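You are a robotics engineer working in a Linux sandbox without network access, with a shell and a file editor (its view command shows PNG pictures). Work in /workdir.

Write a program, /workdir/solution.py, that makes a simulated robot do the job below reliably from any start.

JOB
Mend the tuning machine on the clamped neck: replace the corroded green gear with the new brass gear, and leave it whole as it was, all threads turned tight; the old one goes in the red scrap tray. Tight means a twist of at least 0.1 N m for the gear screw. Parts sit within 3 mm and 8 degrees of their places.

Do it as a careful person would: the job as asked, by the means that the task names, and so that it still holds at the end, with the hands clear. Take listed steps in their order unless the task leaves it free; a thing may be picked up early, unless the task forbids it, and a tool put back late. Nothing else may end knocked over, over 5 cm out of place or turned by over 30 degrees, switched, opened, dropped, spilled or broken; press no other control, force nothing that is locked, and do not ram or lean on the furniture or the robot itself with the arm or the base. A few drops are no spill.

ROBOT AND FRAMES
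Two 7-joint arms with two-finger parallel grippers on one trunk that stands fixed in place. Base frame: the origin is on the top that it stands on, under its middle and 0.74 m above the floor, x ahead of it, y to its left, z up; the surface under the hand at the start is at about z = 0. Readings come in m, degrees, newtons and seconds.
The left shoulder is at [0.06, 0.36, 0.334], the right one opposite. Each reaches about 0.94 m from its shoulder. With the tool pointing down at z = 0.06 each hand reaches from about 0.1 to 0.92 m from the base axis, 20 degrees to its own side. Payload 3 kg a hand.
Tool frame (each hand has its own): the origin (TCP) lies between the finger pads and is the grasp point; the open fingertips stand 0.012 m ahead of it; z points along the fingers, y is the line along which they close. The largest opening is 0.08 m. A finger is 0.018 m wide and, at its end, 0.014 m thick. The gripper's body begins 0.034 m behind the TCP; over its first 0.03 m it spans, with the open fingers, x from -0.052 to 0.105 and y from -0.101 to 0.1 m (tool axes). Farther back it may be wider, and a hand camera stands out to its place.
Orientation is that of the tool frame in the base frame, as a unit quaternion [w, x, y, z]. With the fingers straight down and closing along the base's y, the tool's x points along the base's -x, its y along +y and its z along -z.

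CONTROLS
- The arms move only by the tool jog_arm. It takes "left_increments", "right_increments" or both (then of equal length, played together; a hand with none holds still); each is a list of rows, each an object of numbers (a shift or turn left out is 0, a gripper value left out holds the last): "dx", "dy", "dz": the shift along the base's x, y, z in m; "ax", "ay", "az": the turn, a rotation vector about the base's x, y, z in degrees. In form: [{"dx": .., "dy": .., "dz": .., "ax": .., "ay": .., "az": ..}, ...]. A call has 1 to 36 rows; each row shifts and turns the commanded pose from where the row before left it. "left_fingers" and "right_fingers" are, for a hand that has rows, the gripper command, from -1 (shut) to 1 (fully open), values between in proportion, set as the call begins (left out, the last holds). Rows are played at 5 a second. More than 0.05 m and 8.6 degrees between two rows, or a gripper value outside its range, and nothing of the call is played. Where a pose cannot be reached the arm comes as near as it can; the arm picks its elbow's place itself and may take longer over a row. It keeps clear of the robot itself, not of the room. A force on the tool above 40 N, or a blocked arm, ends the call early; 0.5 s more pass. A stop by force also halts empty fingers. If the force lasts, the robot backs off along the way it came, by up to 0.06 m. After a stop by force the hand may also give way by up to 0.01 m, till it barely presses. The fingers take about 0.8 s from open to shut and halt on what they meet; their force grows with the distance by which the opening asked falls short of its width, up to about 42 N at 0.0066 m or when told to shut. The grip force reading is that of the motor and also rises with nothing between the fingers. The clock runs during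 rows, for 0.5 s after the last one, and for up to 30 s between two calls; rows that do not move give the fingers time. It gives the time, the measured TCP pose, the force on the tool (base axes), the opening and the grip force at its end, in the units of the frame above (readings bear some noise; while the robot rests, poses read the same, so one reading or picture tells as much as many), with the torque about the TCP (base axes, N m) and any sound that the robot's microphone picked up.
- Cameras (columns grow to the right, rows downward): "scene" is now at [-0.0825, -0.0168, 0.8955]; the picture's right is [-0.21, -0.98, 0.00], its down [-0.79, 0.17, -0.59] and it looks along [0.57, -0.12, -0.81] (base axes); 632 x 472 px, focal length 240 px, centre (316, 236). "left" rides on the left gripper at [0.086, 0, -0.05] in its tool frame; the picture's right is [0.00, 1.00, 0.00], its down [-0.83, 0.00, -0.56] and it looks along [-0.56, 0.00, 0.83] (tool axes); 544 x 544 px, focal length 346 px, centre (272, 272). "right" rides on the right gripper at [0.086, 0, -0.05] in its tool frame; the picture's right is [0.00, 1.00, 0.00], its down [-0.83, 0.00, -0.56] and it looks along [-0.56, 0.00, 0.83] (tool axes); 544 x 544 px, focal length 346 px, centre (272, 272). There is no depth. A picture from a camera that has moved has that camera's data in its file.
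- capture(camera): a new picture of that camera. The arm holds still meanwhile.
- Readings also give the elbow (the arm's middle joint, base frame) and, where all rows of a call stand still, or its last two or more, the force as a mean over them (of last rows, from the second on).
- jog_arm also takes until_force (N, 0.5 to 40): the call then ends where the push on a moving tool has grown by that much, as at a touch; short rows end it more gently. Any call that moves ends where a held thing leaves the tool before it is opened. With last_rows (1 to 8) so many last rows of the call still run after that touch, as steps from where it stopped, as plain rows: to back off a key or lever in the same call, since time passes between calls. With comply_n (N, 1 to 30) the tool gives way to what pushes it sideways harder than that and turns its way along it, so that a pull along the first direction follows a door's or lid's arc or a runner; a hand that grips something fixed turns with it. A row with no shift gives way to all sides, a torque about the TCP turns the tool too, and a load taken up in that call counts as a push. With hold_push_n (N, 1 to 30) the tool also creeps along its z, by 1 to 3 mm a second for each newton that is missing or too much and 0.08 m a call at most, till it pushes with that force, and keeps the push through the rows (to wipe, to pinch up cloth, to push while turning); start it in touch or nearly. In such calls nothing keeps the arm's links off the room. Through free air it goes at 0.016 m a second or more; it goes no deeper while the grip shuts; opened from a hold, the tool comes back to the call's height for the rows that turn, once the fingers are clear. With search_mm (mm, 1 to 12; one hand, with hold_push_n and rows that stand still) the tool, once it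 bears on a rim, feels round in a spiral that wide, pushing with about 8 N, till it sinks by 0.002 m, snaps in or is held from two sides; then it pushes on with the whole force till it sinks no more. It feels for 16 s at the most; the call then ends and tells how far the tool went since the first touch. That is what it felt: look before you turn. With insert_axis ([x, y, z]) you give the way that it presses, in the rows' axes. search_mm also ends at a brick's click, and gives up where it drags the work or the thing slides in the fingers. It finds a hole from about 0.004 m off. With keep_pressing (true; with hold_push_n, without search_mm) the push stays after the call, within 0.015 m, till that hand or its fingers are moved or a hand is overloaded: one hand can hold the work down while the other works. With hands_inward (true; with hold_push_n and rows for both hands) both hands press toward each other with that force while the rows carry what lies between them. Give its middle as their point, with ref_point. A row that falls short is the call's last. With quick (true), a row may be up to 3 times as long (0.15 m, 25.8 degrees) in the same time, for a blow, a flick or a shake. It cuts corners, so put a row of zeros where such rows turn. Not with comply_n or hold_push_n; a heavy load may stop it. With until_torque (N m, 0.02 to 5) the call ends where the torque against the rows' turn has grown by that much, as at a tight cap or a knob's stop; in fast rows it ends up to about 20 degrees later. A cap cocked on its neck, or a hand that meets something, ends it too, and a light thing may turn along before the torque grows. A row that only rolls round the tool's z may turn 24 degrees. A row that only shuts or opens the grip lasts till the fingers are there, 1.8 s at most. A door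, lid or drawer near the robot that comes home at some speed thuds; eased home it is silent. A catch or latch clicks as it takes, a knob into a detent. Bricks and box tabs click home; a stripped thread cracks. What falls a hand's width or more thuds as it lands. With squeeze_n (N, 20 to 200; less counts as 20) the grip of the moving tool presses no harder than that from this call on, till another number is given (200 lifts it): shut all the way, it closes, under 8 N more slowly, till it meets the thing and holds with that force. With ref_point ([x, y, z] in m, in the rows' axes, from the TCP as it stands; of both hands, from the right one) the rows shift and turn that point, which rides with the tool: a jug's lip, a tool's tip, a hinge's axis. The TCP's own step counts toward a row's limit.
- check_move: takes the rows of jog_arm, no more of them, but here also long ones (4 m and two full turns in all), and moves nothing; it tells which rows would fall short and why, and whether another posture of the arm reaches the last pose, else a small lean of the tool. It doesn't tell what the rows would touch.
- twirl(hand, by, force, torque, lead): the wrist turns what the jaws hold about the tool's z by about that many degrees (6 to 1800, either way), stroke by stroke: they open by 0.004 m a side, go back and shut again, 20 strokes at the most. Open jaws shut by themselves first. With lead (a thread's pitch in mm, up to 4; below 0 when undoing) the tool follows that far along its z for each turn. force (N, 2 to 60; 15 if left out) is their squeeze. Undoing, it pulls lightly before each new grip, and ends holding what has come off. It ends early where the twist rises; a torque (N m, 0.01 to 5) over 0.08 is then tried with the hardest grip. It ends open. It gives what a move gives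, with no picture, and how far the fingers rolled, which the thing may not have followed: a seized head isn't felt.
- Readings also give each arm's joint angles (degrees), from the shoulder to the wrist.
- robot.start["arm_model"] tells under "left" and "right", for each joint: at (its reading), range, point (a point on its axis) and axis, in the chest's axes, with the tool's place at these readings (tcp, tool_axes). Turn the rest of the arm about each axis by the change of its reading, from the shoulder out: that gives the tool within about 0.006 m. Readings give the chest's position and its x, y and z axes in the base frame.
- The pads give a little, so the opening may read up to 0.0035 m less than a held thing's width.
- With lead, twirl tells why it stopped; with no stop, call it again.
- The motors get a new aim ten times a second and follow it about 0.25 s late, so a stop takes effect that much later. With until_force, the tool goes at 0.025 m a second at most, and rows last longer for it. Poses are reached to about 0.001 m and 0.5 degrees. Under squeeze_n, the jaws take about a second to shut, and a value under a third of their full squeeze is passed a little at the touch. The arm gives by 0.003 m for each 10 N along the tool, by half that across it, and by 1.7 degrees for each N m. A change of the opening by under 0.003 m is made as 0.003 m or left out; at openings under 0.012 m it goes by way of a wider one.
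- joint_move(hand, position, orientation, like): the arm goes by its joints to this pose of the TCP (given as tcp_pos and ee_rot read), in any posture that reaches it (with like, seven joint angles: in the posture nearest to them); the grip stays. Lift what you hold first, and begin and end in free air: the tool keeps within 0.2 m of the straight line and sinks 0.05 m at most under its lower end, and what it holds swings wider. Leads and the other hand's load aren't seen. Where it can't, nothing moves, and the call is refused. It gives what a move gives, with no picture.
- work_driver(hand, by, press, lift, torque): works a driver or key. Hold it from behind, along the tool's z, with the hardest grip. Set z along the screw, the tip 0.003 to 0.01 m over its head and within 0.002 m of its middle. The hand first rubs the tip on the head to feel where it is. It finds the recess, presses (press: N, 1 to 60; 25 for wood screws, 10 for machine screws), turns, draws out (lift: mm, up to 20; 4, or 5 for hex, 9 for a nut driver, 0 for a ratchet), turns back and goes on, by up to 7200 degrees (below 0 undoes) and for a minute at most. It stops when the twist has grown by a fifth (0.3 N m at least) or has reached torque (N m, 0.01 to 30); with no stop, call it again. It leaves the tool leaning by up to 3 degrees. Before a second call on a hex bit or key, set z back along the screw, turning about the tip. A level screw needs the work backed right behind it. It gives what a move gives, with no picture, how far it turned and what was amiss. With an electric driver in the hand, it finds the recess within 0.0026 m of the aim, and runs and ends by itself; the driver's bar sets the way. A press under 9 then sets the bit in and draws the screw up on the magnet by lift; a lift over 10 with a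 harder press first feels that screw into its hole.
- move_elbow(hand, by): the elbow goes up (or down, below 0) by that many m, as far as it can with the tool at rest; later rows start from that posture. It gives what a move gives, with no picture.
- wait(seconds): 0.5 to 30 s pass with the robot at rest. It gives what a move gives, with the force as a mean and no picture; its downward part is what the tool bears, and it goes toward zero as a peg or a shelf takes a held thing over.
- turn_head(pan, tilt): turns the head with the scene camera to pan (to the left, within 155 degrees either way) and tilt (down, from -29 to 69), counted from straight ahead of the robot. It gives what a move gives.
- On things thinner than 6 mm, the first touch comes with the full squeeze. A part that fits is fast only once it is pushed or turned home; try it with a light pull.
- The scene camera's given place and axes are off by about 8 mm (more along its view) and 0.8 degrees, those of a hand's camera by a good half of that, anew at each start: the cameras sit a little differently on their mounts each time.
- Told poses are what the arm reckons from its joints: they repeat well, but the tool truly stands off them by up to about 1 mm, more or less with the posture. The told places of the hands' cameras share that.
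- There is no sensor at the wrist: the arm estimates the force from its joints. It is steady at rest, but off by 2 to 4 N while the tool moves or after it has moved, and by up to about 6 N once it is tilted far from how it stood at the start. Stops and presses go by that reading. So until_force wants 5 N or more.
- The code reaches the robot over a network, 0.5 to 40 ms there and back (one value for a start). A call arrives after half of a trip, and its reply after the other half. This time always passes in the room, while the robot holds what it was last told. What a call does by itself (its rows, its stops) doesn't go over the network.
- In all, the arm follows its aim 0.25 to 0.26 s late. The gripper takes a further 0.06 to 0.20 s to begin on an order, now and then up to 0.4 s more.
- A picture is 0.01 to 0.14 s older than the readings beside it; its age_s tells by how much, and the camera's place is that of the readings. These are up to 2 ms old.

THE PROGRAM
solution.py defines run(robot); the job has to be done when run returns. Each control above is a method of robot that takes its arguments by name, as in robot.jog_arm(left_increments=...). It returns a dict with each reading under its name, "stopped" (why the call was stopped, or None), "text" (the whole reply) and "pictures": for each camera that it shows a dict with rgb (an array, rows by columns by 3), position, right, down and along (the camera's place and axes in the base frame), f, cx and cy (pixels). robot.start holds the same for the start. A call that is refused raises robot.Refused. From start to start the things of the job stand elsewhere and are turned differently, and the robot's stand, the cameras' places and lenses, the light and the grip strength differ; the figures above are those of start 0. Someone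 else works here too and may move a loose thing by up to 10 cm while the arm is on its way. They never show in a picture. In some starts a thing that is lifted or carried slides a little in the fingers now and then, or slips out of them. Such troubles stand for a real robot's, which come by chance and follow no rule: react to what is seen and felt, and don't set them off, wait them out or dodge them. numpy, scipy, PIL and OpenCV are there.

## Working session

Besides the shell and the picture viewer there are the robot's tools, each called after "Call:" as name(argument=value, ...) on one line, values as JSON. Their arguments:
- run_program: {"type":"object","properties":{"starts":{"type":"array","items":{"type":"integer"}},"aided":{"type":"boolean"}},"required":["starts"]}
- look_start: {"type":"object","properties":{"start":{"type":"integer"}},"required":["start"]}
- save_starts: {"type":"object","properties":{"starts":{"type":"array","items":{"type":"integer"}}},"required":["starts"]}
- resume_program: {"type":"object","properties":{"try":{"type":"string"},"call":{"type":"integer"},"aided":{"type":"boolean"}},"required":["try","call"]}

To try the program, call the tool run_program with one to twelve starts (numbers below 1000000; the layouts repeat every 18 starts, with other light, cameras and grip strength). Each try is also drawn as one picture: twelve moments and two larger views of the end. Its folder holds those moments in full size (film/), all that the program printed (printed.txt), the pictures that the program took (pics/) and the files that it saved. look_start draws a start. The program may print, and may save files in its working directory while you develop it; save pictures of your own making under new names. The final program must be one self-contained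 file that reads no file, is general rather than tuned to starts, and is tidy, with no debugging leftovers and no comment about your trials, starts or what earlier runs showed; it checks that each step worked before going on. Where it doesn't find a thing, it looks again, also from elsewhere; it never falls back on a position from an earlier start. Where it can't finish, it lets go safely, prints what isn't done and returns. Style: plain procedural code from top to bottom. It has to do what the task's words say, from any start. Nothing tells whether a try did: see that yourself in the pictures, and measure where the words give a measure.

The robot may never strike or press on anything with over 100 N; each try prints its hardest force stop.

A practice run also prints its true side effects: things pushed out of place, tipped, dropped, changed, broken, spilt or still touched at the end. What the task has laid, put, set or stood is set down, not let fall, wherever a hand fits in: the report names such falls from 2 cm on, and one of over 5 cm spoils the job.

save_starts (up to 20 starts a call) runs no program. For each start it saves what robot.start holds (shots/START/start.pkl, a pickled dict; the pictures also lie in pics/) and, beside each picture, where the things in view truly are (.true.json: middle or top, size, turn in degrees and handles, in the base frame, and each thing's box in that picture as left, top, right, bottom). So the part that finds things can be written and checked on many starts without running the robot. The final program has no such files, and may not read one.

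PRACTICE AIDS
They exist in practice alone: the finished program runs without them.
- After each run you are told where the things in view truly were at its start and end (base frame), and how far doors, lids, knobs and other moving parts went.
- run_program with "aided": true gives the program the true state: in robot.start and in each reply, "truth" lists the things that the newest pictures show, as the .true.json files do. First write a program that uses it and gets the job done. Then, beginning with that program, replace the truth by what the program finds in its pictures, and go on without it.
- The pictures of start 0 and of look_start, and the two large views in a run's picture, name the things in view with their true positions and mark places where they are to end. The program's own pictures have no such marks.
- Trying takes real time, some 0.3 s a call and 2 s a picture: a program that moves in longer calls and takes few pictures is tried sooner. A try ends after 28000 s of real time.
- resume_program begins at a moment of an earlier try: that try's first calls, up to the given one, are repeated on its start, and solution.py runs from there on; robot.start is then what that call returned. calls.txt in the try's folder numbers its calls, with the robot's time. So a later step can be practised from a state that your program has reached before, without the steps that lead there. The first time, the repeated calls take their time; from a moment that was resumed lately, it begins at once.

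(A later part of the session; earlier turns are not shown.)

Call:
run_program(starts=[97,99,101,102,104,106,108,110,112,114,115,130], aided=true)

```text
start 97: the program ran to its end; ended at 628 s after 501 calls; force stops 0; side effects: none; picture: runs/053_start97/film.png
truly, at the start (base frame, m): new brass gear middle [0.428, 0.011, 0.004], turned 40.0 degrees; thick gear washer middle [0.629, -0.055, 0.072], turned 180.0 degrees; gear screw middle [0.629, -0.055, 0.071], turned -180.0 degrees; corroded green gear middle [0.629, -0.055, 0.066], turned 180.0 degrees; tray top [0.55, -0.005, 0.004], turned 96.0 degrees; leaflet middle [0.388, -0.391, 0.133], turned -179.0 degrees; green cross screwdriver middle [0.294, -0.146, 0.082], turned -180.0 degrees; red scrap tray middle [0.55, -0.005, 0.011], turned 96.0 degrees
truly, at the end (base frame, m): corroded green gear middle [0.54, 0.006, 0.008], turned 75.0 degrees; tray top [0.55, -0.005, 0.004], turned 96.0 degrees; green cross screwdriver middle [0.292, -0.145, 0.082], turned -175.0 degrees; leaflet middle [0.388, -0.391, 0.133], turned -179.0 degrees; red scrap tray middle [0.55, -0.005, 0.011], turned 96.0 degrees
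The new gear is on, its screw is tight and the old gear lies in the tray.

start 99: the program ran to its end; ended at 663 s after 529 calls; force stops 1, the hardest at 40 N; side effects: none; picture: runs/053_start99/film.png
truly, at the start (base frame, m): new brass gear middle [0.538, 0.01, 0.004], turned 160.0 degrees; thick gear washer middle [0.629, -0.055, 0.072], turned 180.0 degrees; gear screw middle [0.629, -0.055, 0.071], turned -180.0 degrees; corroded green gear middle [0.629, -0.055, 0.066], turned 180.0 degrees; tray top [0.442, -0.009, 0.004], turned -57.0 degrees; leaflet middle [0.389, -0.344, 0.133], turned -178.0 degrees; red scrap tray middle [0.442, -0.009, 0.011], turned -57.0 degrees; green cross screwdriver middle [0.294, -0.146, 0.082], turned -180.0 degrees
truly, at the end (base frame, m): corroded green gear middle [0.442, -0.01, 0.008], turned 150.0 degrees; tray top [0.442, -0.009, 0.004], turned -57.0 degrees; green cross screwdriver middle [0.295, -0.146, 0.082], turned -178.0 degrees; leaflet middle [0.389, -0.344, 0.133], turned -178.0 degrees; red scrap tray middle [0.442, -0.009, 0.011], turned -57.0 degrees
The new gear is on, its screw is tight and the old gear lies in the tray.

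start 101: the program ran to its end; ended at 632 s after 513 calls; force stops 0; side effects: none; picture: runs/053_start101/film.png
truly, at the start (base frame, m): new brass gear middle [0.512, -0.115, 0.004], turned 18.0 degrees; thick gear washer middle [0.629, -0.055, 0.072], turned 180.0 degrees; gear screw middle [0.629, -0.055, 0.071], turned -180.0 degrees; corroded green gear middle [0.629, -0.055, 0.066], turned 180.0 degrees; tray top [0.419, 0.024, 0.004], turned 69.0 degrees; leaflet middle [0.399, -0.345, 0.133], turned -178.0 degrees; green cross screwdriver middle [0.294, -0.146, 0.082], turned -180.0 degrees; red scrap tray middle [0.419, 0.024, 0.011], turned 69.0 degrees
truly, at the end (base frame, m): new brass gear middle [0.629, -0.055, 0.066], turned 91.0 degrees; thick gear washer middle [0.63, -0.054, 0.072], turned -160.0 degrees; corroded green gear middle [0.421, 0.024, 0.008], turned 105.0 degrees; tray top [0.419, 0.024, 0.004], turned 69.0 degrees; green cross screwdriver middle [0.292, -0.145, 0.082], turned -178.0 degrees; leaflet middle [0.399, -0.345, 0.133], turned -178.0 degrees; red scrap tray middle [0.419, 0.024, 0.011], turned 69.0 degrees
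The new gear is on, its screw is tight and the old gear lies in the tray.

start 102: the program ran to its end; ended at 638 s after 511 calls; force stops 0; side effects: none; picture: runs/053_start102/film.png
truly, at the start (base frame, m): new brass gear middle [0.504, -0.039, 0.004], turned -168.0 degrees; thick gear washer middle [0.629, -0.105, 0.072], turned 180.0 degrees; gear screw middle [0.629, -0.105, 0.071], turned -180.0 degrees; corroded green gear middle [0.629, -0.105, 0.066], turned 180.0 degrees; tray top [0.362, -0.08, 0.004], turned 180.0 degrees; leaflet middle [0.408, -0.37, 0.133], turned -168.0 degrees; green cross screwdriver middle [0.294, -0.196, 0.082], turned -180.0 degrees; red scrap tray middle [0.362, -0.08, 0.011], turned 180.0 degrees
truly, at the end (base frame, m): new brass gear middle [0.629, -0.105, 0.066], turned -88.0 degrees; thick gear washer middle [0.629, -0.106, 0.072], turned -162.0 degrees; gear screw middle [0.629, -0.105, 0.071], turned 111.0 degrees; corroded green gear middle [0.364, -0.081, 0.008], turned -165.0 degrees; tray top [0.362, -0.08, 0.004], turned 180.0 degrees; green cross screwdriver middle [0.295, -0.195, 0.082], turned -180.0 degrees; leaflet middle [0.408, -0.37, 0.133], turned -168.0 degrees; red scrap tray middle [0.362, -0.08, 0.011], turned 180.0 degrees
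The new gear is on, its screw is tight and the old gear lies in the tray.

start 104: the program ran to its end; ended at 640 s after 511 calls; force stops 0; side effects: none; picture: runs/053_start104/film.png
truly, at the start (base frame, m): new brass gear middle [0.473, -0.031, 0.004], turned -173.0 degrees; thick gear washer middle [0.629, -0.105, 0.072], turned 180.0 degrees; gear screw middle [0.629, -0.105, 0.071], turned -180.0 degrees; corroded green gear middle [0.629, -0.105, 0.066], turned 180.0 degrees; tray top [0.362, -0.08, 0.004], turned 180.0 degrees; leaflet middle [0.399, -0.354, 0.133], turned 179.0 degrees; green cross screwdriver middle [0.294, -0.196, 0.082], turned -180.0 degrees; red scrap tray middle [0.362, -0.08, 0.011], turned 180.0 degrees
truly, at the end (base frame, m): new brass gear middle [0.629, -0.105, 0.066], turned -88.0 degrees; thick gear washer middle [0.629, -0.104, 0.072], turned -176.0 degrees; gear screw middle [0.629, -0.105, 0.071], turned 95.0 degrees; corroded green gear middle [0.364, -0.079, 0.008], turned 180.0 degrees; tray top [0.362, -0.08, 0.004], turned 180.0 degrees; green cross screwdriver middle [0.293, -0.195, 0.082], turned -177.0 degrees; leaflet middle [0.399, -0.354, 0.133], turned 179.0 degrees; red scrap tray middle [0.362, -0.08, 0.011], turned 180.0 degrees
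The new gear is on, its screw is tight and the old gear lies in the tray.

start 106: the program ran to its end; ended at 650 s after 531 calls; force stops 0; side effects: none; picture: runs/053_start106/film.png
truly, at the start (base frame, m): new brass gear middle [0.486, -0.031, 0.004], turned 24.0 degrees; thick gear washer middle [0.629, -0.105, 0.072], turned 180.0 degrees; gear screw middle [0.629, -0.105, 0.071], turned -180.0 degrees; corroded green gear middle [0.629, -0.105, 0.066], turned 180.0 degrees; tray top [0.362, -0.08, 0.004], turned 180.0 degrees; leaflet middle [0.405, -0.367, 0.133], turned 173.0 degrees; green cross screwdriver middle [0.294, -0.196, 0.082], turned -180.0 degrees; red scrap tray middle [0.362, -0.08, 0.011], turned 180.0 degrees
truly, at the end (base frame, m): corroded green gear middle [0.362, -0.081, 0.008], turned -100.0 degrees; tray top [0.362, -0.08, 0.004], turned 180.0 degrees; green cross screwdriver middle [0.292, -0.194, 0.082], turned 173.0 degrees; leaflet middle [0.405, -0.367, 0.133], turned 173.0 degrees; red scrap tray middle [0.362, -0.08, 0.011], turned 180.0 degrees
The new gear is on, its screw is tight and the old gear lies in the tray.

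start 108: the program ran to its end; ended at 680 s after 548 calls; force stops 0; side effects: none; picture: runs/053_start108/film.png
truly, at the start (base frame, m): new brass gear middle [0.551, -0.192, 0.004], turned -3.0 degrees; thick gear washer middle [0.629, -0.205, 0.072], turned 180.0 degrees; gear screw middle [0.629, -0.205, 0.071], turned 180.0 degrees; corroded green gear middle [0.629, -0.205, 0.066], turned 180.0 degrees; tray top [0.401, -0.208, 0.004], turned -172.0 degrees; leaflet middle [0.408, -0.5, 0.133], turned -173.0 degrees; green cross screwdriver middle [0.294, -0.296, 0.082], turned 180.0 degrees; red scrap tray middle [0.401, -0.208, 0.011], turned -172.0 degrees
truly, at the end (base frame, m): new brass gear middle [0.629, -0.205, 0.066], turned 91.0 degrees; thick gear washer middle [0.629, -0.206, 0.072], turned 167.0 degrees; gear screw middle [0.629, -0.205, 0.071], turned 56.0 degrees; corroded green gear middle [0.401, -0.209, 0.008], turned 165.0 degrees; tray top [0.401, -0.208, 0.004], turned -172.0 degrees; green cross screwdriver middle [0.293, -0.296, 0.082], turned -175.0 degrees; leaflet middle [0.408, -0.5, 0.133], turned -173.0 degrees; red scrap tray middle [0.401, -0.208, 0.011], turned -172.0 degrees
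The new gear is on, its screw is tight and the old gear lies in the tray.

start 110: the program ran to its end; ended at 1059 s after 837 calls; force stops 0; side effects: none; picture: runs/053_start110/film.png
truly, at the start (base frame, m): new brass gear middle [0.412, -0.12, 0.004], turned -79.0 degrees; thick gear washer middle [0.629, -0.105, 0.072], turned 180.0 degrees; gear screw middle [0.629, -0.105, 0.071], turned -180.0 degrees; corroded green gear middle [0.629, -0.105, 0.066], turned 180.0 degrees; tray top [0.549, -0.138, 0.004], turned 63.0 degrees; leaflet middle [0.396, -0.371, 0.133], turned -178.0 degrees; green cross screwdriver middle [0.294, -0.196, 0.082], turned -180.0 degrees; red scrap tray middle [0.549, -0.138, 0.011], turned 63.0 degrees
truly, at the end (base frame, m): new brass gear middle [0.629, -0.105, 0.066], turned 178.0 degrees; thick gear washer middle [0.629, -0.106, 0.072], turned -177.0 degrees; gear screw middle [0.629, -0.105, 0.071], turned 101.0 degrees; corroded green gear middle [0.545, -0.144, 0.008], turned 115.0 degrees; tray top [0.549, -0.138, 0.004], turned 63.0 degrees; red scrap tray middle [0.549, -0.138, 0.011], turned 63.0 degrees; leaflet middle [0.396, -0.374, 0.133], turned -178.0 degrees; green cross screwdriver middle [0.393, -0.219, 0.013], turned 135.0 degrees
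Stopped, since the driver cannot be used, and the twist that the fingers gave the screw is too small to be felt. Not done: tighten the screw and put the driver back.

start 112: the program ran to its end; ended at 673 s after 529 calls; force stops 0; side effects: none; picture: runs/053_start112/film.png
truly, at the start (base frame, m): new brass gear middle [0.404, -0.166, 0.004], turned -76.0 degrees; thick gear washer middle [0.629, -0.105, 0.072], turned 180.0 degrees; gear screw middle [0.629, -0.105, 0.071], turned 180.0 degrees; corroded green gear middle [0.629, -0.105, 0.066], turned 180.0 degrees; tray top [0.518, -0.063, 0.004], turned -99.0 degrees; leaflet middle [0.396, -0.421, 0.133], turned 177.0 degrees; green cross screwdriver middle [0.294, -0.196, 0.082], turned 180.0 degrees; red scrap tray middle [0.518, -0.063, 0.011], turned -99.0 degrees
truly, at the end (base frame, m): thick gear washer middle [0.629, -0.106, 0.072], turned 170.0 degrees; corroded green gear middle [0.5, -0.062, 0.008], turned 75.0 degrees; tray top [0.518, -0.063, 0.004], turned -99.0 degrees; green cross screwdriver middle [0.295, -0.195, 0.082], turned 172.0 degrees; leaflet middle [0.396, -0.421, 0.133], turned 177.0 degrees; red scrap tray middle [0.518, -0.063, 0.011], turned -99.0 degrees
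The new gear is on, its screw is tight and the old gear lies in the tray.

start 114: the program ran to its end; ended at 705 s after 556 calls; force stops 0; side effects: tm driver is still touched; picture: runs/053_start114/film.png
truly, at the start (base frame, m): new brass gear middle [0.505, -0.35, 0.004], turned -76.0 degrees; thick gear washer middle [0.579, -0.255, 0.072], turned 180.0 degrees; gear screw middle [0.579, -0.255, 0.071], turned -180.0 degrees; corroded green gear middle [0.579, -0.255, 0.066], turned 180.0 degrees; tray top [0.502, -0.21, 0.004], turned -56.0 degrees; leaflet middle [0.349, -0.589, 0.133], turned 174.0 degrees; green cross screwdriver middle [0.244, -0.346, 0.082], turned -180.0 degrees; red scrap tray middle [0.502, -0.21, 0.011], turned -56.0 degrees
truly, at the end (base frame, m): new brass gear middle [0.579, -0.255, 0.066], turned -178.0 degrees; thick gear washer middle [0.579, -0.255, 0.072], turned -158.0 degrees; gear screw middle [0.579, -0.255, 0.071], turned 107.0 degrees; corroded green gear middle [0.488, -0.204, 0.008], turned 98.0 degrees; tray top [0.502, -0.21, 0.004], turned -56.0 degrees; red scrap tray middle [0.502, -0.21, 0.011], turned -56.0 degrees; green cross screwdriver middle [0.213, -0.347, 0.104], turned -141.0 degrees
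Stopped, since the screw is tight, but the driver does not stand in its block. Not done: tighten the screw and put the driver back.

start 115: the program ran to its end; ended at 635 s after 499 calls; force stops 0; side effects: none; picture: runs/053_start115/film.png
truly, at the start (base frame, m): new brass gear middle [0.428, 0.011, 0.004], turned 40.0 degrees; thick gear washer middle [0.629, -0.055, 0.072], turned 180.0 degrees; gear screw middle [0.629, -0.055, 0.071], turned -180.0 degrees; corroded green gear middle [0.629, -0.055, 0.066], turned 180.0 degrees; tray top [0.55, -0.005, 0.004], turned 96.0 degrees; leaflet middle [0.388, -0.391, 0.133], turned -179.0 degrees; red scrap tray middle [0.55, -0.005, 0.011], turned 96.0 degrees; green cross screwdriver middle [0.294, -0.146, 0.082], turned -180.0 degrees
truly, at the end (base frame, m): corroded green gear middle [0.539, 0.005, 0.008], turned 75.0 degrees; tray top [0.55, -0.005, 0.004], turned 96.0 degrees; green cross screwdriver middle [0.293, -0.145, 0.082], turned 175.0 degrees; leaflet middle [0.388, -0.391, 0.133], turned -179.0 degrees; red scrap tray middle [0.55, -0.005, 0.011], turned 96.0 degrees
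The new gear is on, its screw is tight and the old gear lies in the tray.

start 130: the program ran to its end; ended at 647 s after 509 calls; force stops 0; side effects: none; picture: runs/053_start130/film.png
truly, at the start (base frame, m): new brass gear middle [0.404, -0.166, 0.004], turned -76.0 degrees; thick gear washer middle [0.629, -0.105, 0.072], turned 180.0 degrees; gear screw middle [0.629, -0.105, 0.071], turned -180.0 degrees; corroded green gear middle [0.629, -0.105, 0.066], turned 180.0 degrees; tray top [0.518, -0.063, 0.004], turned -99.0 degrees; green cross screwdriver middle [0.294, -0.196, 0.082], turned -180.0 degrees; leaflet middle [0.396, -0.421, 0.133], turned 177.0 degrees; red scrap tray middle [0.518, -0.063, 0.011], turned -99.0 degrees
truly, at the end (base frame, m): thick gear washer middle [0.629, -0.106, 0.072], turned 168.0 degrees; gear screw middle [0.629, -0.105, 0.071], turned 71.0 degrees; corroded green gear middle [0.501, -0.057, 0.008], turned 75.0 degrees; tray top [0.518, -0.063, 0.004], turned -99.0 degrees; green cross screwdriver middle [0.292, -0.194, 0.082], turned 172.0 degrees; leaflet middle [0.396, -0.421, 0.133], turned 177.0 degrees; red scrap tray middle [0.518, -0.063, 0.011], turned -99.0 degrees
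The new gear is on, its screw is tight and the old gear lies in the tray.
```

```bash
cd /workdir && dev/S 053; grep -h -E "JM" runs/053_start{97,112,114}/log.txt | cut -c12-140
```

```text
== 97 GRIP44.9 ts2 drv1 (-1.1 0.1 66.0) 91.0 0;(-1.1 -0.9 72.0) -179.0 0;(-1.1 0.1 71.0) 68.0 0;
 194 233.8 SHORT [(42.9 30.0 136.3), 0, 34.25] [(35.0 28.7 141.4), -0.07599, 34.08]
== 99 GRIP42.9 ts2 drv1 (1.2 0.1 66.0) -90.0 0;(1.2 1.1 72.0) -168.0 0;(1.2 0.1 71.0) 75.0 0;
 183 236.7 SHORT [(42.9 30.0 136.3), 0, 34.25] [(36.3 29.6 141.0), -0.03358, 34.08]
 319 407.7 STOP row 1 the force on the tool passed its limit at 40 N (the readings are from after the stop); the commanded pose is now the m
== 101 GRIP31.1 ts2 drv1 (-0.7 0.1 66.0) 91.0 0;(0.3 1.1 72.0) -160.0 0;(-0.7 0.1 71.0) 101.0 0;
== 102 GRIP36.0 ts2 drv1 (-0.4 0.6 66.0) -88.0 0;(-0.4 -0.4 72.0) -162.0 0;(-0.4 0.6 71.0) 111.0 0;
== 104 GRIP30.9 ts2 drv1 (0.1 -0.9 66.0) -88.0 0;(0.1 0.1 72.0) -176.0 0;(0.1 -0.9 71.0) 95.0 0;
== 106 GRIP33.0 ts2 drv1 (1.1 -1.2 66.0) 0.0 0;(1.1 -1.2 72.0) -167.0 0;(1.1 -1.2 71.0) 93.0 0;
 211 256.9 STOP row 8 the held thing left the tool (-185.3 17.2 83.3) [1.4, 1.9, 1.1] 0.0
 211 256.9 < set_down -> False
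== 108 GRIP39.5 ts2 drv1 (0.1 0.8 66.0) 91.0 0;(0.1 -0.2 72.0) 167.0 0;(0.1 0.8 71.0) 56.0 0;
 100 110.7 ELBOW [0.3009, -0.411, 0.5489] [-24.4, 36.8, 39.7, 116.7, -37.3, 39.2, -155.1] [(-0.5 0.1 87.1), -54.67, -0.2563]
== 110 GRIP33.2 ts3 drv3 (-0.7 0.3 66.0) 178.0 0;(-0.7 -0.7 72.0) -177.0 0;(-0.7 0.3 71.0) 101.0 0;
 249 334.8 STOP row 3 the held thing left the tool (-217.9 -16.0 98.5) [-0.2, -0.3, -2.2] 0.0
 249 334.8 < put_on_post -> False
 386 516.5 STOP row 9 the held thing left the tool (-0.8 0.4 90.0) [1.3, -0.1, -0.5] 0.0
 389 519.5 < turn_screw -> False
 758 887.6 STOP row 10 the held thing left the tool (-199.9 -52.5 243.0) [-0.2, 0.7, -1.8] 0.0
== 112 GRIP42.2 ts2 drv1 (0.4 1.0 66.0) 91.0 0;(0.4 -0.0 72.0) 170.0 0;(0.4 1.0 71.0) 89.0 0;
== 114 GRIP24.2 ts2 drv1 (-1.4 0.4 66.0) -178.0 0;(-1.4 0.4 72.0) -158.0 0;(-1.4 0.4 71.0) 107.0 0;
 64 77.2 ELBOW [0.2841, -0.409, 0.566] [-18.8, 30.6, 18.0, 111.4, -9.4, 74.2, 4.9] [(-31.5 -65.4 104.3), 0.07554, 34.44]
 103 117.2 ELBOW [0.268, -0.4589, 0.565] [-41.5, 34.5, 50.6, 128.1, -46.5, 38.0, -152.4] [(-0.3 -0.3 87.5), -54.93, -0.4637]
 246 326.0 < pick_up -> False
 438 575.8 < take_driver -> False
== 115 GRIP36.2 ts2 drv1 (0.3 -0.6 66.0) 90.0 0;(0.3 -0.6 72.0) -165.0 0;(0.3 -0.6 71.0) 89.0 0;
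 197 240.8 SHORT [(42.9 30.0 136.3), 0, 34.25] [(35.1 28.6 140.5), 0.2189, 34.3]
== 130 GRIP22.2 ts2 drv1 (-0.5 0.3 66.0) 180.0 0;(-0.5 -0.7 72.0) 168.0 0;(-0.5 0.3 71.0) 71.0 0;
      JM [26.9, 26.2, 3.5, 94.0, -8.7, 68.2, -34.5] [22.1, -30.8, 18.1, 160.1, 16.9, 59.4, 22.5]
      JM done [22.2, -30.7, 17.7, 160.1, 16.9, 59.5, 22.1] [-0.0362, -0.372, 0.6459] 0.0248
      JM [23.8, 20.1, 2.9, 104.1, -11.8, 60.6, -57.3] [17.3, -37.8, 15.1, 165.5, 17.7, 61.0, 25.8]
      JM done [18.2, -37.6, 14.0, 165.6, 17.0, 60.8, 26.2] [-0.069, -0.3819, 0.6329] 0.0247
      JM [1.5, 11.5, 20.2, 117.7, -32.8, 70.0, -46.0] [-13.0, -43.1, 20.0, 167.1, 8.6, 85.1, -13.4]
      JM done [-12.6, -42.7, 19.8, 166.9, 8.4, 85.0, -12.9] [-0.0869, -0.299, 0.6191] 0.0251
```

```bash
cd /workdir && dev/L 053_start114 | awk '/> tighten_screw/{p=1} p' | cut -c1-160; echo; dev/L 053_start110 | awk '/> run_screw_home/{p=1} p' | grep -v -E "> (plan|find|put|take|drive)" | cut -c1-160; echo;  dev/L 053_start99 | awk '$1>=290 && $1<=385' | cut -c1-260; grep "passed its" runs/053_start99/log.txt | cut -c150-
```

```text
 416  547.4  > tighten_screw 
 416  547.4  > find_driver 
 426  559.1  < find_driver  -> [(-335.1 -91.0 133.0), h14.6 l0.0]
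 426  559.1  > plan_driver  [(-335.1 -91.0 133.0), h14.6 l0.0]
 432  559.1  < plan_driver  -> [(-335.1 -91.0 133.0), -15.42, 30]
 432  559.1  > take_driver  [(-335.1 -91.0 133.0), -15.42, 30]
 438  575.8  < take_driver  -> False
 438  575.8  > find_driver 
 448  585.2  < find_driver  -> [(-336.8 -90.8 133.0), h-21.2 l0.0]
 448  585.2  > plan_driver  [(-336.8 -90.8 133.0), h-21.2 l0.0]
 454  585.2  < plan_driver  -> [(-336.8 -90.8 133.0), 8.784, 30]
 454  585.2  > take_driver  [(-336.8 -90.8 133.0), 8.784, 30]
 461  601.6  fit [[(-336.0 -91.0 217.8), h8.4 l3.8], 0.5219]
 461  601.6  < take_driver  -> True
 461  601.6  > drive_screw 
 475  615.9  TRUE load [  6.8  -3.6 -152.6] centre in hand [ -0.7  0.5 -52.1] room (-0.4 3.4 192.0) yaw -46.0 tilt 1 [0.114, 0.27] gap 0.0262 screw 107.0
 476  617.1  to yaw 141 tw  [-28 -17] sd 0.113 Fz [-2 -3] z [243.6 243.4]
 516  652.9  to yaw 76 tw  [-12 -13  -7  -7  4] sd 0.098 Fz [-2 -2] z [218.2 218.4]
 516  652.9  < drive_screw  -> 0.2083
 516  652.9  > put_back_driver 
 517  654.2  JM [1.5, 11.5, 20.2, 117.7, -32.8, 70.0, -46.0] [-13.0, -43.1, 20.0, 167.1, 8.6, 85.1, -13.4]
 518  654.2  JM done [-12.6, -42.7, 19.8, 166.9, 8.4, 85.0, -12.9] [-0.0869, -0.299, 0.6191] 0.0251
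 522  658.9  fit [[(-336.8 -92.1 219.9), h8.5 l3.6], 0.5286]
 522  658.9  TRUE load [  -8.3  -0.6 -152.3] centre in hand [ -0.2  -0.5 -52. ] room (-337.4 -91.6 192.0) yaw -170.0 tilt 2 [0.114, 0.27] gap 0.0251 screw 107.0
 530  671.8  STOP row 7 TOUCH t (-326.7 -89.4 174.0) [1.9, -0.3, 1.2] 0.0251
 532  677.3  < put_back_driver  -> None
 532  677.3  > find_driver 
 542  686.9  fit [[(-409.6 -95.6 133.0), h2.1 l0.0], 0.1398]
 551  697.8  fit [[(-392.9 -93.5 133.0), h-18.9 l0.0], 0.09074]
 554  702.8  < find_driver  -> None
 554  702.8  TRUE end centre in hand [-310.2 -141.  -266.3] room (-367.4 -91.6 104.0) yaw -141.0 tilt 41 [0.033, 0.174] gap 0.0801 screw 107.0
 554  702.8  TRUE new brass gear (-1.4 0.4 66.0) -178.0 0
 554  702.8  TRUE thick gear washer (-1.4 0.4 72.0) -158.0 0
 554  702.8  TRUE gear screw (-1.4 0.4 71.0) 107.0 0
 556  704.5  END

 353  470.7  > run_screw_home 
 353  470.7  > turn_screw  0.004 7 True
 386  516.5  STOP row 9 the held thing left the tool (-0.8 0.4 90.0) [1.3, -0.1, -0.5] 0.0
 389  519.5  < turn_screw  -> False
 389  519.5  TRUE gear screw (-0.7 0.3 73.0) -21.0 0
 402  532.0  STOP row 21 TOUCH  (-0.3 0.8 90.4) [0.4, 0.9, -0.3] 0.0
 404  533.7  = feel_head  -> 0.0784
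 415  544.3  < locate  -> [[(-0.8 -0.8 72.0), h0.0 l0.0], [v81, v82, v83]]
 415  544.3  TRUE thick gear washer (-0.7 -0.7 72.0) -163.0 0
 415  544.3  TRUE gear screw (-0.7 0.3 73.0) -21.0 0
 415  544.3  < run_screw_home  -> None
 415  544.3  > tighten_screw 
 417  548.8  JM [87.9, 37.3, -80.3, 98.3, 38.0, 77.5, 0.6] [52.900000000000006, 37.3, -45.3, 98.3, 38.0, 77.5, 0.6]
 418  548.8  JM done [72.1, 19.0, -54.2, 99.7, 16.5, 69.8, 13.8] [0.169, -0.239, 0.6169] 0.08
 419  551.0  JM [72.1, 19.0, -54.2, 99.7, 16.7, 69.8, 13.8] [37.099999999999994, 19.0, -19.200000000000003, 99.7, 16.7, 69.8, 13.8]
 420  551.0  JM done [46.4, 13.1, -24.4, 100.0, 6.1, 68.4, 20.7] [0.1841, -0.2792, 0.625] 0.08
 421  553.2  JM [46.5, 13.1, -24.5, 99.9, 6.1, 68.5, 20.7] [11.5, 13.1, 10.5, 99.9, 6.1, 68.5, 20.7]
 422  553.2  JM done [15.4, 12.1, 9.7, 100.1, -1.9, 68.1, 25.9] [0.1969, -0.3081, 0.626] 0.08
 431  563.5  < find_driver  -> [(-334.8 -91.9 133.0), h-33.1 l0.0]
 435  563.5  < plan_driver  -> [(-334.8 -91.9 133.0), -3.077, 10]
 442  579.9  < take_driver  -> True
 456  594.7  TRUE load [  -1.4  -0.3 -130.2] centre in hand [ -0.7  -1.  -53.2] room (1.3 -0.7 191.0) yaw -39.0 tilt 1 [0.113, 0.268] gap 0.0248 screw -21.0
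 457  595.8  to yaw 141 tw  [18 10] sd 0.050 Fz [-2 -2] z [242.4 243. ]
 467  605.5  STOP row 19 TOUCH  (0.7 0.3 207.3) [0.7, 0.7, 0.5] 0.0248
 560  674.0  to yaw -40 tw  [14 14 17 14 15 20 12 12 16 12 12 14  8 15 14] sd 0.075 Fz [5 3] z [206.9 205.6]
 560  674.0  < drive_screw  -> 0.01083
 561  676.1  JM [32.8, 21.0, -11.8, 102.7, 13.8, 63.1, 47.7] [17.4, -37.8, 15.2, 165.1, 16.7, 61.4, 22.7]
 562  676.1  JM done [17.7, -38.1, 15.2, 165.4, 16.7, 61.1, 23.0] [-0.0731, -0.38, 0.6321] 0.0248
 566  681.0  TRUE load [  1.3  0.9 -130.3] centre in hand [ -0.9  0.2 -52.5] room (-335.7 -90.7 192.0) yaw 177.0 tilt 0 [0.114, 0.269] gap 0.0248 screw -125.0
 578  699.4  STOP row 21 TOUCH  (-336.3 -90.8 133.2) [1.4, -0.3, 0.1] 0.0248
 580  706.6  < put_back_driver  -> None
 590  715.9  < find_driver  -> [(-335.3 -90.3 133.0), h-36.1 l0.0]
 594  715.9  < plan_driver  -> [(-335.3 -90.3 133.0), -6.116, 10]
 601  732.4  < take_driver  -> True
 615  747.1  TRUE load [  -0.6  0.7 -131.7] centre in hand [ -0.2  -0.5 -53.1] room (0.3 -0.7 192.0) yaw -39.0 tilt 0 [0.114, 0.27] gap 0.0248 screw -125.0
 616  748.2  to yaw 140 tw  [20 20] sd 0.080 Fz [-2 -2] z [243.5 243.7]
 626  758.4  STOP row 22 TOUCH  (-0.3 -0.1 205.2) [0.7, -0.6, 0.1] 0.0248
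 719  827.4  to yaw -40 tw  [16 22 21 19 15 20 16 15 12 14 13 21 17 10 15] sd 0.082 Fz [4 4] z [205.3 204.6]
 719  827.4  < drive_screw  -> -0.075
 720  829.5  JM [30.3, 21.3, -9.2, 102.1, 13.2, 63.4, 48.7] [17.4, -37.6, 15.3, 165.1, 17.5, 61.4, 25.3]
 721  829.5  JM done [17.5, -37.6, 15.4, 165.2, 17.4, 61.3, 25.4] [-0.0711, -0.3779, 0.6329] 0.0248
 725  834.5  TRUE load [  1.5  -0.6 -131.7] centre in hand [ -1.7  -0.6 -52. ] room (-335.7 -89.7 192.0) yaw 174.0 tilt 0 [0.114, 0.269] gap 0.0248 screw 58.0
 735  858.3  < put_back_driver  -> None
 745  867.6  < find_driver  -> [(-338.0 -89.6 133.0), h22.3 l0.0]
 749  867.6  < plan_driver  -> [(-338.0 -89.6 133.0), -7.663, 10]
 756  884.2  < take_driver  -> True
 758  887.6  STOP row 10 the held thing left the tool (-199.9 -52.5 243.0) [-0.2, 0.7, -1.8] 0.0
 758  887.6  < drive_screw  -> 0
 759  888.3  JM [20.2, -10.1, 10.4, 142.3, -4.3, 56.4, -30.1] [17.6, -38.4, 15.6, 165.6, 18.0, 61.3, 26.6]
 760  888.3  JM done [17.4, -38.3, 15.8, 165.5, 17.9, 61.3, 26.5] [-0.0742, -0.3792, 0.631] 0.0
 764  893.8  < put_back_driver  -> None
 774  904.7  < find_driver  -> None
 774  904.7  > turn_screw  0 8 True
 835 1054.9  < turn_screw  -> True
 835 1054.9  TRUE gear screw (-0.7 0.3 71.0) 101.0 0
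 835 1054.9  TRUE end centre in hand [-236.9 -114.1 -100.8] room (-236.7 -113.7 13.0) yaw 135.0 tilt 90 [-0.006, 0.031] gap 0.016 screw 101.0
 835 1054.9  TRUE new brass gear (-0.7 0.3 66.0) 178.0 0
 835 1054.9  TRUE thick gear washer (-0.7 -0.7 72.0) -177.0 0
 835 1054.9  TRUE gear screw (-0.7 0.3 71.0) 101.0 0
 837 1058.5  END

 298  383.2  < locate  -> [[(-0.2 0.2 66.0), h2.2 l0.0], [v56, v57, v58]]
 298  383.2  TRUE new brass gear (1.2 0.1 66.0) -87.0 0
 298  383.2  < fit_new_gear  -> None
 298  383.2  > put_back_screw 
 310  394.4  < locate  -> [[(-130.8 -60.6 2.0), h0.0 l0.0], [v59, v60, v61]]
 310  394.4  TRUE thick gear washer (-128.8 -59.9 2.0) 180.0 0
 310  394.4  TRUE gear screw (-128.8 -60.9 7.0) 124.0 0
 311  394.4  = plan_grasp  washer [(-130.8 -60.6 2.0), h0.0 l0.0] -> [[(-130.8 -60.6 12.7), 69.81, 0], (-130.8 -60.6 47.7), 0.027]
 319  407.7  STOP row 1 the force on the tool passed its limit at 40 N (the readings are from after the stop); the commanded pose is now the me (-130.4 -59.6 12.1) [0.2, 
 321  411.1  < pick_up  -> True
 330  423.9  STOP row 27 TOUCH  (0.4 0.6 82.3) [-0.3, 0.9, 0.0] 0.016
 342  436.7  < locate  -> [[(0.3 0.6 72.0), h0.0 l0.0], [v65, v66, v67]]
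 342  436.7  TRUE thick gear washer (1.2 1.1 72.0) -161.0 0
 342  436.7  TRUE gear screw (1.2 0.1 75.0) 143.0 0
 342  436.7  < put_back_screw  -> None
 342  436.7  > run_screw_home 
 342  436.7  > turn_screw  0.004 7 True
manded pose is now the me (-130.4 -59.6 12.1) [0.2, 0.4, -0.9] 0.0235
```

View /workdir/runs/053_start114/film.png

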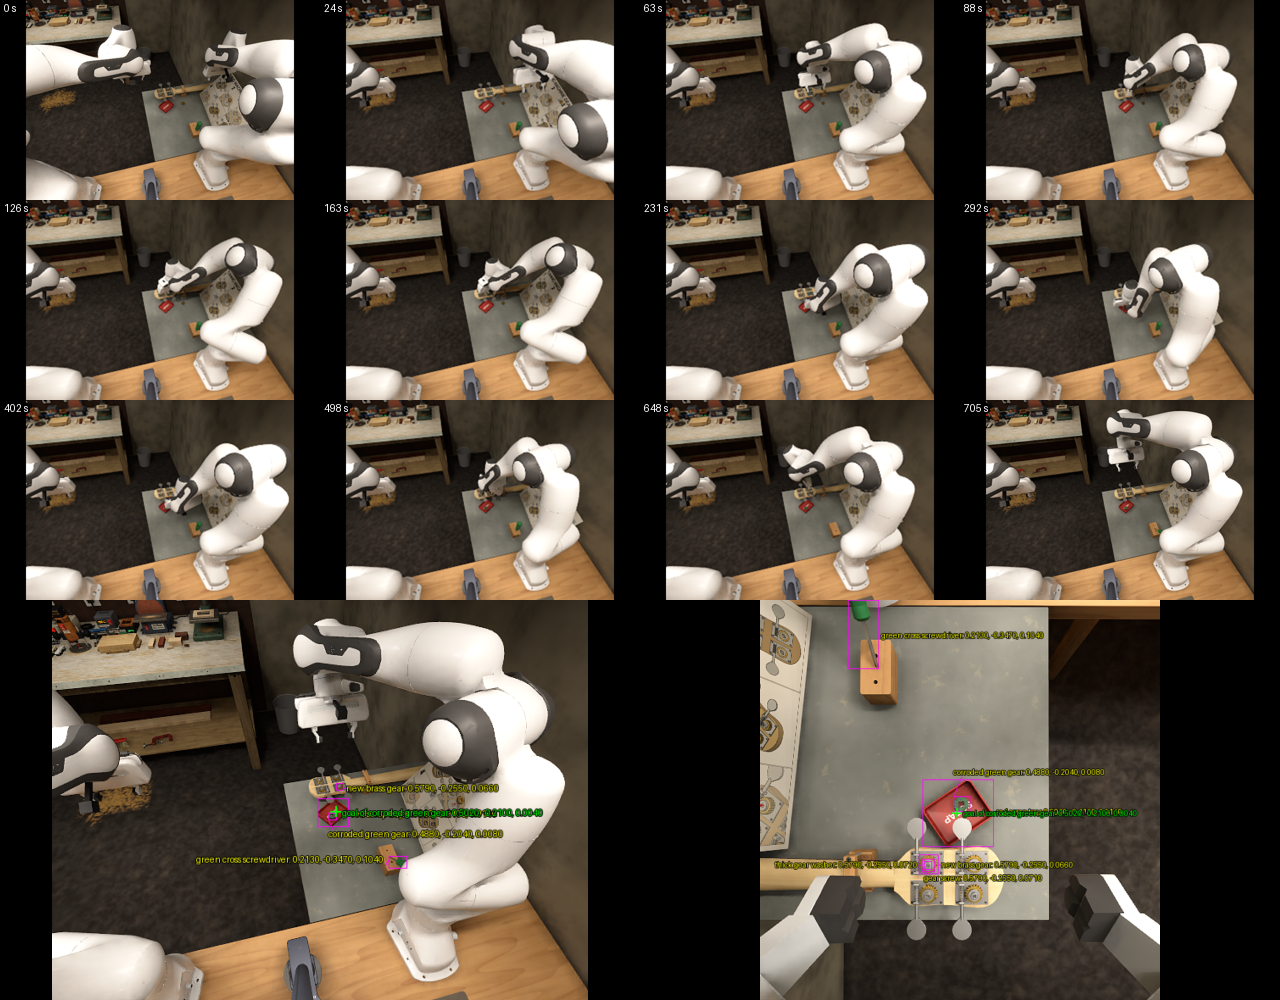

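```bash
cd /workdir; ls; ls src dev; wc -l src/*.py; cat src/j_driver.py
```

```text
dev
pics
runs
shots
solution.py
src
start0
dev:
D
L
S
_a.py
build.sh
cal.pkl
calrep.py
cand_049.py
cases.py
det.py
drv0.py
drv1.py
drv2.py
drv3.py
e1.py
e10.py
e11.py
e12.py
e13.py
e2.py
e3.py
e4.py
e5.py
e6.py
e7.py
e8.py
e9.py
elb.py
elb2.py
f1.py
f2.py
f3.py
f4.py
f5.py
f6.py
f7.py
f8.py
fallback_025.py
full.py
jm.py
lib0.py
lib1.py
mc.py
mc2.py
meas.py
meas2.py
mos.py
mounts.pkl
moved.py
off.py
over.py
post.py
pull.py
rake.py
reach.py
s1.py
s2.py
s3.py
s4.py
src_038
src_043
src_before_driver
strip.py
sub.py
tq.py
wrap.py

src:
a_head.py
b_move.py
c_cam.py
d_fit.py
e_find.py
f_room.py
g_parts.py
h_carry.py
i_screw.py
j_driver.py
z_run.py
  121 src/a_head.py
   95 src/b_move.py
  143 src/c_cam.py
  118 src/d_fit.py
   86 src/e_find.py
  191 src/f_room.py
  164 src/g_parts.py
  171 src/h_carry.py
   54 src/i_screw.py
  178 src/j_driver.py
  158 src/z_run.py
 1479 total


# -------------------------------------------------------------------------- working with the driver

def keep_driver(place):
    """The standing driver is an obstacle of its own, in place of what the pictures gave of it."""
    tall = ROOM["obstacles"]["tall"]
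    ROOM["obstacles"].update(tall=tall[(flat_distance(tall[:, :3], place) > 0.04) | (tall[:, 2] < BLOCK_TOP + 0.01)],
                             driver=as_balls(at_height(place, 0) + np.arange(0.07, 0.155, 0.01)[:, None] * UP, 0.018))


def find_driver(robot):
    """The pose of the driver where it stands in its block; None if it is not seen standing."""
    grip(robot, WIDE_OPEN)
    tuck_elbow(robot)
    for x, y in DRIVER_VIEWS:
        view = look(robot, machine_to_room([x, y, 0]), SURVEY_HEIGHT)
        for pixels in blobs(colour(view, "green"), 3, 400)[:4]:
            flat = on_level(view, pixels, DRIVER_GRIP)[:, :2].astype(np.float32)
            if not 24 < min(cv2.minAreaRect(flat * 1000)[1]) < 36:
                continue
            pose = at_height(on_level(view, outline_middle(pixels), 0.12), HOLE_BOTTOM + DRIVER_GRIP), np.eye(3)
            views = [look(robot, pose[0] + [0, side, 0], 0.18) for side in (0.03, -0.03)]
            pose, _ = fit_shape(HANDLE, views, pose, (0.01, 0.01, 0), (0, 0, 30), blur=0.002)
            pose, score = fit_shape(HANDLE, views, pose, (0.002, 0.002, 0), (0, 0, 15))
            if score > LEAST_SCORE["driver"]:
                keep_driver(pose[0])
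                return pose
    return None


def plan_driver(robot, driver):
    """A pose in which the hand can take the driver by two flats and draw it out; or None.

    The hand is always tilted: upright, this near to the shoulder, it would make the elbow swing out to the wall.
    """
    ROOM["obstacles"].pop("driver")
    yaw = wrapped(heading(driver[1]) + 30, 60)
    ways = [[(at_height(driver[0], z), yaw, tilt) for z in np.linspace(driver[0][2], DRIVER_CARRY, 4)]
            for tilt in (10, 20, 30, 40)]
    ways = [way for way in ways if all(clearance(pose, DRIVER_OPENING) > 0.008 for pose in way)]
    keep_driver(driver[0])
    return next((way[0] for way in ways if all(in_reach(robot, pose) for pose in way)), None)


def hole_seen(view):
    """The hole in the driver's block as this view shows it; where it was, if it does not show."""
    (place, _), score = fit_shape(HOLE, [view], (ROOM["hole"], np.eye(3)), (0.008, 0.008, 0), NONE)
    return place if score > STILL_THERE else ROOM["hole"]


def lift_to_carry(robot):
    """True if the hand got to the height at which the driver's tip clears the block and the headstock."""
    slide(robot, (DRIVER_CARRY - HAND["place"][2]) * UP, 0.004, until_force=12)
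    return HAND["place"][2] > DRIVER_CARRY - 0.005


def carry_driver(robot, pose):
    return lift_to_carry(robot) and travel(robot, pose) and holding("driver")


def leave_driver(robot):
    grip(robot, DRIVER_OPENING)
    HAND["part"] = None
    lift_to_carry(robot)
    keep_driver(ROOM["over hole"][0])


def see_tip(view):
    """Keep where the driver's tip is in the hand's frame, from a view that shows it against the plain block."""
    hanging = tool_place(view) - 0.009 * UP, turned("z", HAND["yaw"])
    pose, _ = fit_shape(BLADE, [view], hanging, (0, 0, 0.013), (1.5, 4, 0), blur=0.001)
    (place, axes), score = fit_shape(BLADE, [view], pose, (0.0005, 0.0003, 0.003), (0.6, 0.8, 0))
    if score > LEAST_SCORE["driver"]:
        HAND["load"] = (place - DRIVER_GRIP * axes[:, 2] - tool_place(view)) @ view["tool"]


def take_driver(robot, pose):
    """True if the driver hangs in the jaws, over the hole from which it was drawn."""
    ROOM["over hole"] = at_height(pose[0], DRIVER_CARRY), *pose[1:]
    grip(robot, DRIVER_OPENING)
    if travel(robot, ROOM["over hole"]) and move(robot, pose, 0.005, until_force=TOUCH):
        grip(robot, 0)
    if not (holding("driver") and lift_to_carry(robot) and holding("driver")):
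        leave_driver(robot)
        return False
    HAND.update(part="driver", load=-DRIVER_GRIP * UP @ HAND["axes"])
    ROOM.update(hole=at_height(pose[0], BLOCK_TOP), posture=HAND["posture"])
    ROOM["obstacles"].pop("driver")
    see_tip(take_view(robot))
    return True


def tip_height():
    return (HAND["place"] + HAND["axes"] @ HAND["load"])[2]


def lower_tip(robot, seen, mouth, nudge=NONE):
    """Bring the tip over the opening that the function seen finds at the height mouth; True if it sinks in freely."""
    slide(robot, (mouth + 0.024 - tip_height()) * UP, 0.005, until_force=TOUCH)
    centre_over(robot, lambda view: seen(view) + nudge, HAND["load"])
    return ease(robot, (mouth - 0.009 - tip_height()) * UP, 0.013)


def turn_driver(robot):
    """Turn the driver a little about its tip; the twist that the arm then reads."""
    jog(robot, [row(turn=-2 * UP)], ref_point=(HAND["axes"] @ HAND["load"]).tolist())
    return HAND["twist"]


def drive_screw(robot):
    """Turn the screw till the twist is felt or the wrist's range ends; the twist reached."""
    twists = [0] * TWIST_READINGS
    if carry_driver(robot, (ROOM["origin"] + DRIVER_CARRY * UP, YAW_RANGE[1] - 30, HAND["tilt"])):
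        idle = np.mean([turn_driver(robot) for _ in twists])  # the reading in free air is not quite nought
        lower_tip(robot, post_seen, HEAD_TOP)
        slide(robot, -0.003 * UP, 0.001)  # the arm's give now presses the tip into the recess
        while np.mean(twists) < TWIST and HAND["yaw"] > YAW_RANGE[0] + 15 and holding("driver") and not HAND["stopped"]:
            twists = twists[1:] + [turn_driver(robot) - idle]
        jog(robot, [row(turn=UP)] * 5 + [row(0.002 * UP, 0.5 * UP)] * 5)  # under twist, the tip is jammed in the recess
    return np.mean(twists)


def put_back_driver(robot):
    """Stand the driver in its hole again, unless it has slipped out of the jaws."""
    if lift_to_carry(robot):
        take_posture(robot, ROOM["posture"])
    for nudge in [(0, 0)] * 2 + list(circle(0.0015, 6)):
        if carry_driver(robot, ROOM["over hole"]):
            see_tip(take_view(robot))
            if lower_tip(robot, hole_seen, BLOCK_TOP, at_height(nudge, 0)):
                ease(robot, (HOLE_BOTTOM - 0.004 - tip_height()) * UP, 0.008)
        if not holding("driver") or tip_height() < (HOLE_BOTTOM + BLOCK_TOP) / 2:
            leave_driver(robot)
            return
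    raise Unfinished("the driver does not go back into its block")


def driver_clears(tip, axis):
    """Whether the driver, with a gear round its tip, is clear of all obstacles."""
    balls = all_obstacles()
    along = (balls[:, :3] - tip) @ axis
    room = np.linalg.norm(np.cross(balls[:, :3] - tip, axis), axis=1) - balls[:, 3]
    needed = np.select([balls[:, 2] < GEAR_THICK, along < SHAFT_LENGTH], [0.01, 0.005], 0.016)
    return (room > needed)[(along > -0.01) & (along < DRIVER_LENGTH)].all()


def plan_rake(robot, gear):
    """The hand's pose from which the driver goes lengthwise into a gear's hole, its axis and the pull; or None."""
    for slant, spot in product((0, -15, -30), free_spots(ROOM["table view"])[:60]):
        axis, tilt, pull = turned("y", slant)[:, 2], HAND["tilt"] + slant, at_height(spot - gear, 0)
        turns = gear + np.array([RAKE_RUN * axis, NONE, pull, pull + RAKE_RUN * axis])
        tips = np.vstack([np.linspace(a, b, 40) for a, b in zip(turns, turns[1:])])
        poses = [(tip - hand_axes(0, tilt) @ HAND["load"], 0, tilt) for tip in tips[::5]]
        if (all(driver_clears(tip, axis) for tip in tips)
                and all(clearance(pose, HAND["gap"]) > 0.008 for pose in poses)
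                and all(in_reach(robot, pose) for pose in poses[::8])):
            return poses[0], axis, pull
    return None


def rake_out(robot, name, place):
    """Draw a gear out of a cramped place on the table, with the driver's tip in its hole."""
    driver = name != "washer" and place[2] < GEAR_THICK and find_driver(robot)
    pose = driver and plan_driver(robot, driver)
    if pose and not take_driver(robot, pose):
        return
    plan = pose and plan_rake(robot, place + GEAR_THICK / 4 * UP)
    if not plan:
        raise Unfinished(f"the hand cannot get at the {name}")
    start, axis, pull = plan
    if carry_driver(robot, start):
        ease(robot, -(RAKE_RUN + 0.012) * axis, 0.016)
        slide(robot, 0.002 * axis)
        if tip_height() < GEAR_THICK - 0.002 and slide(robot, pull, 0.004, until_force=TOUCH):
            ROOM["places"][name] = place + pull
        slide(robot, RAKE_RUN * axis, 0.006)
    put_back_driver(robot)
```

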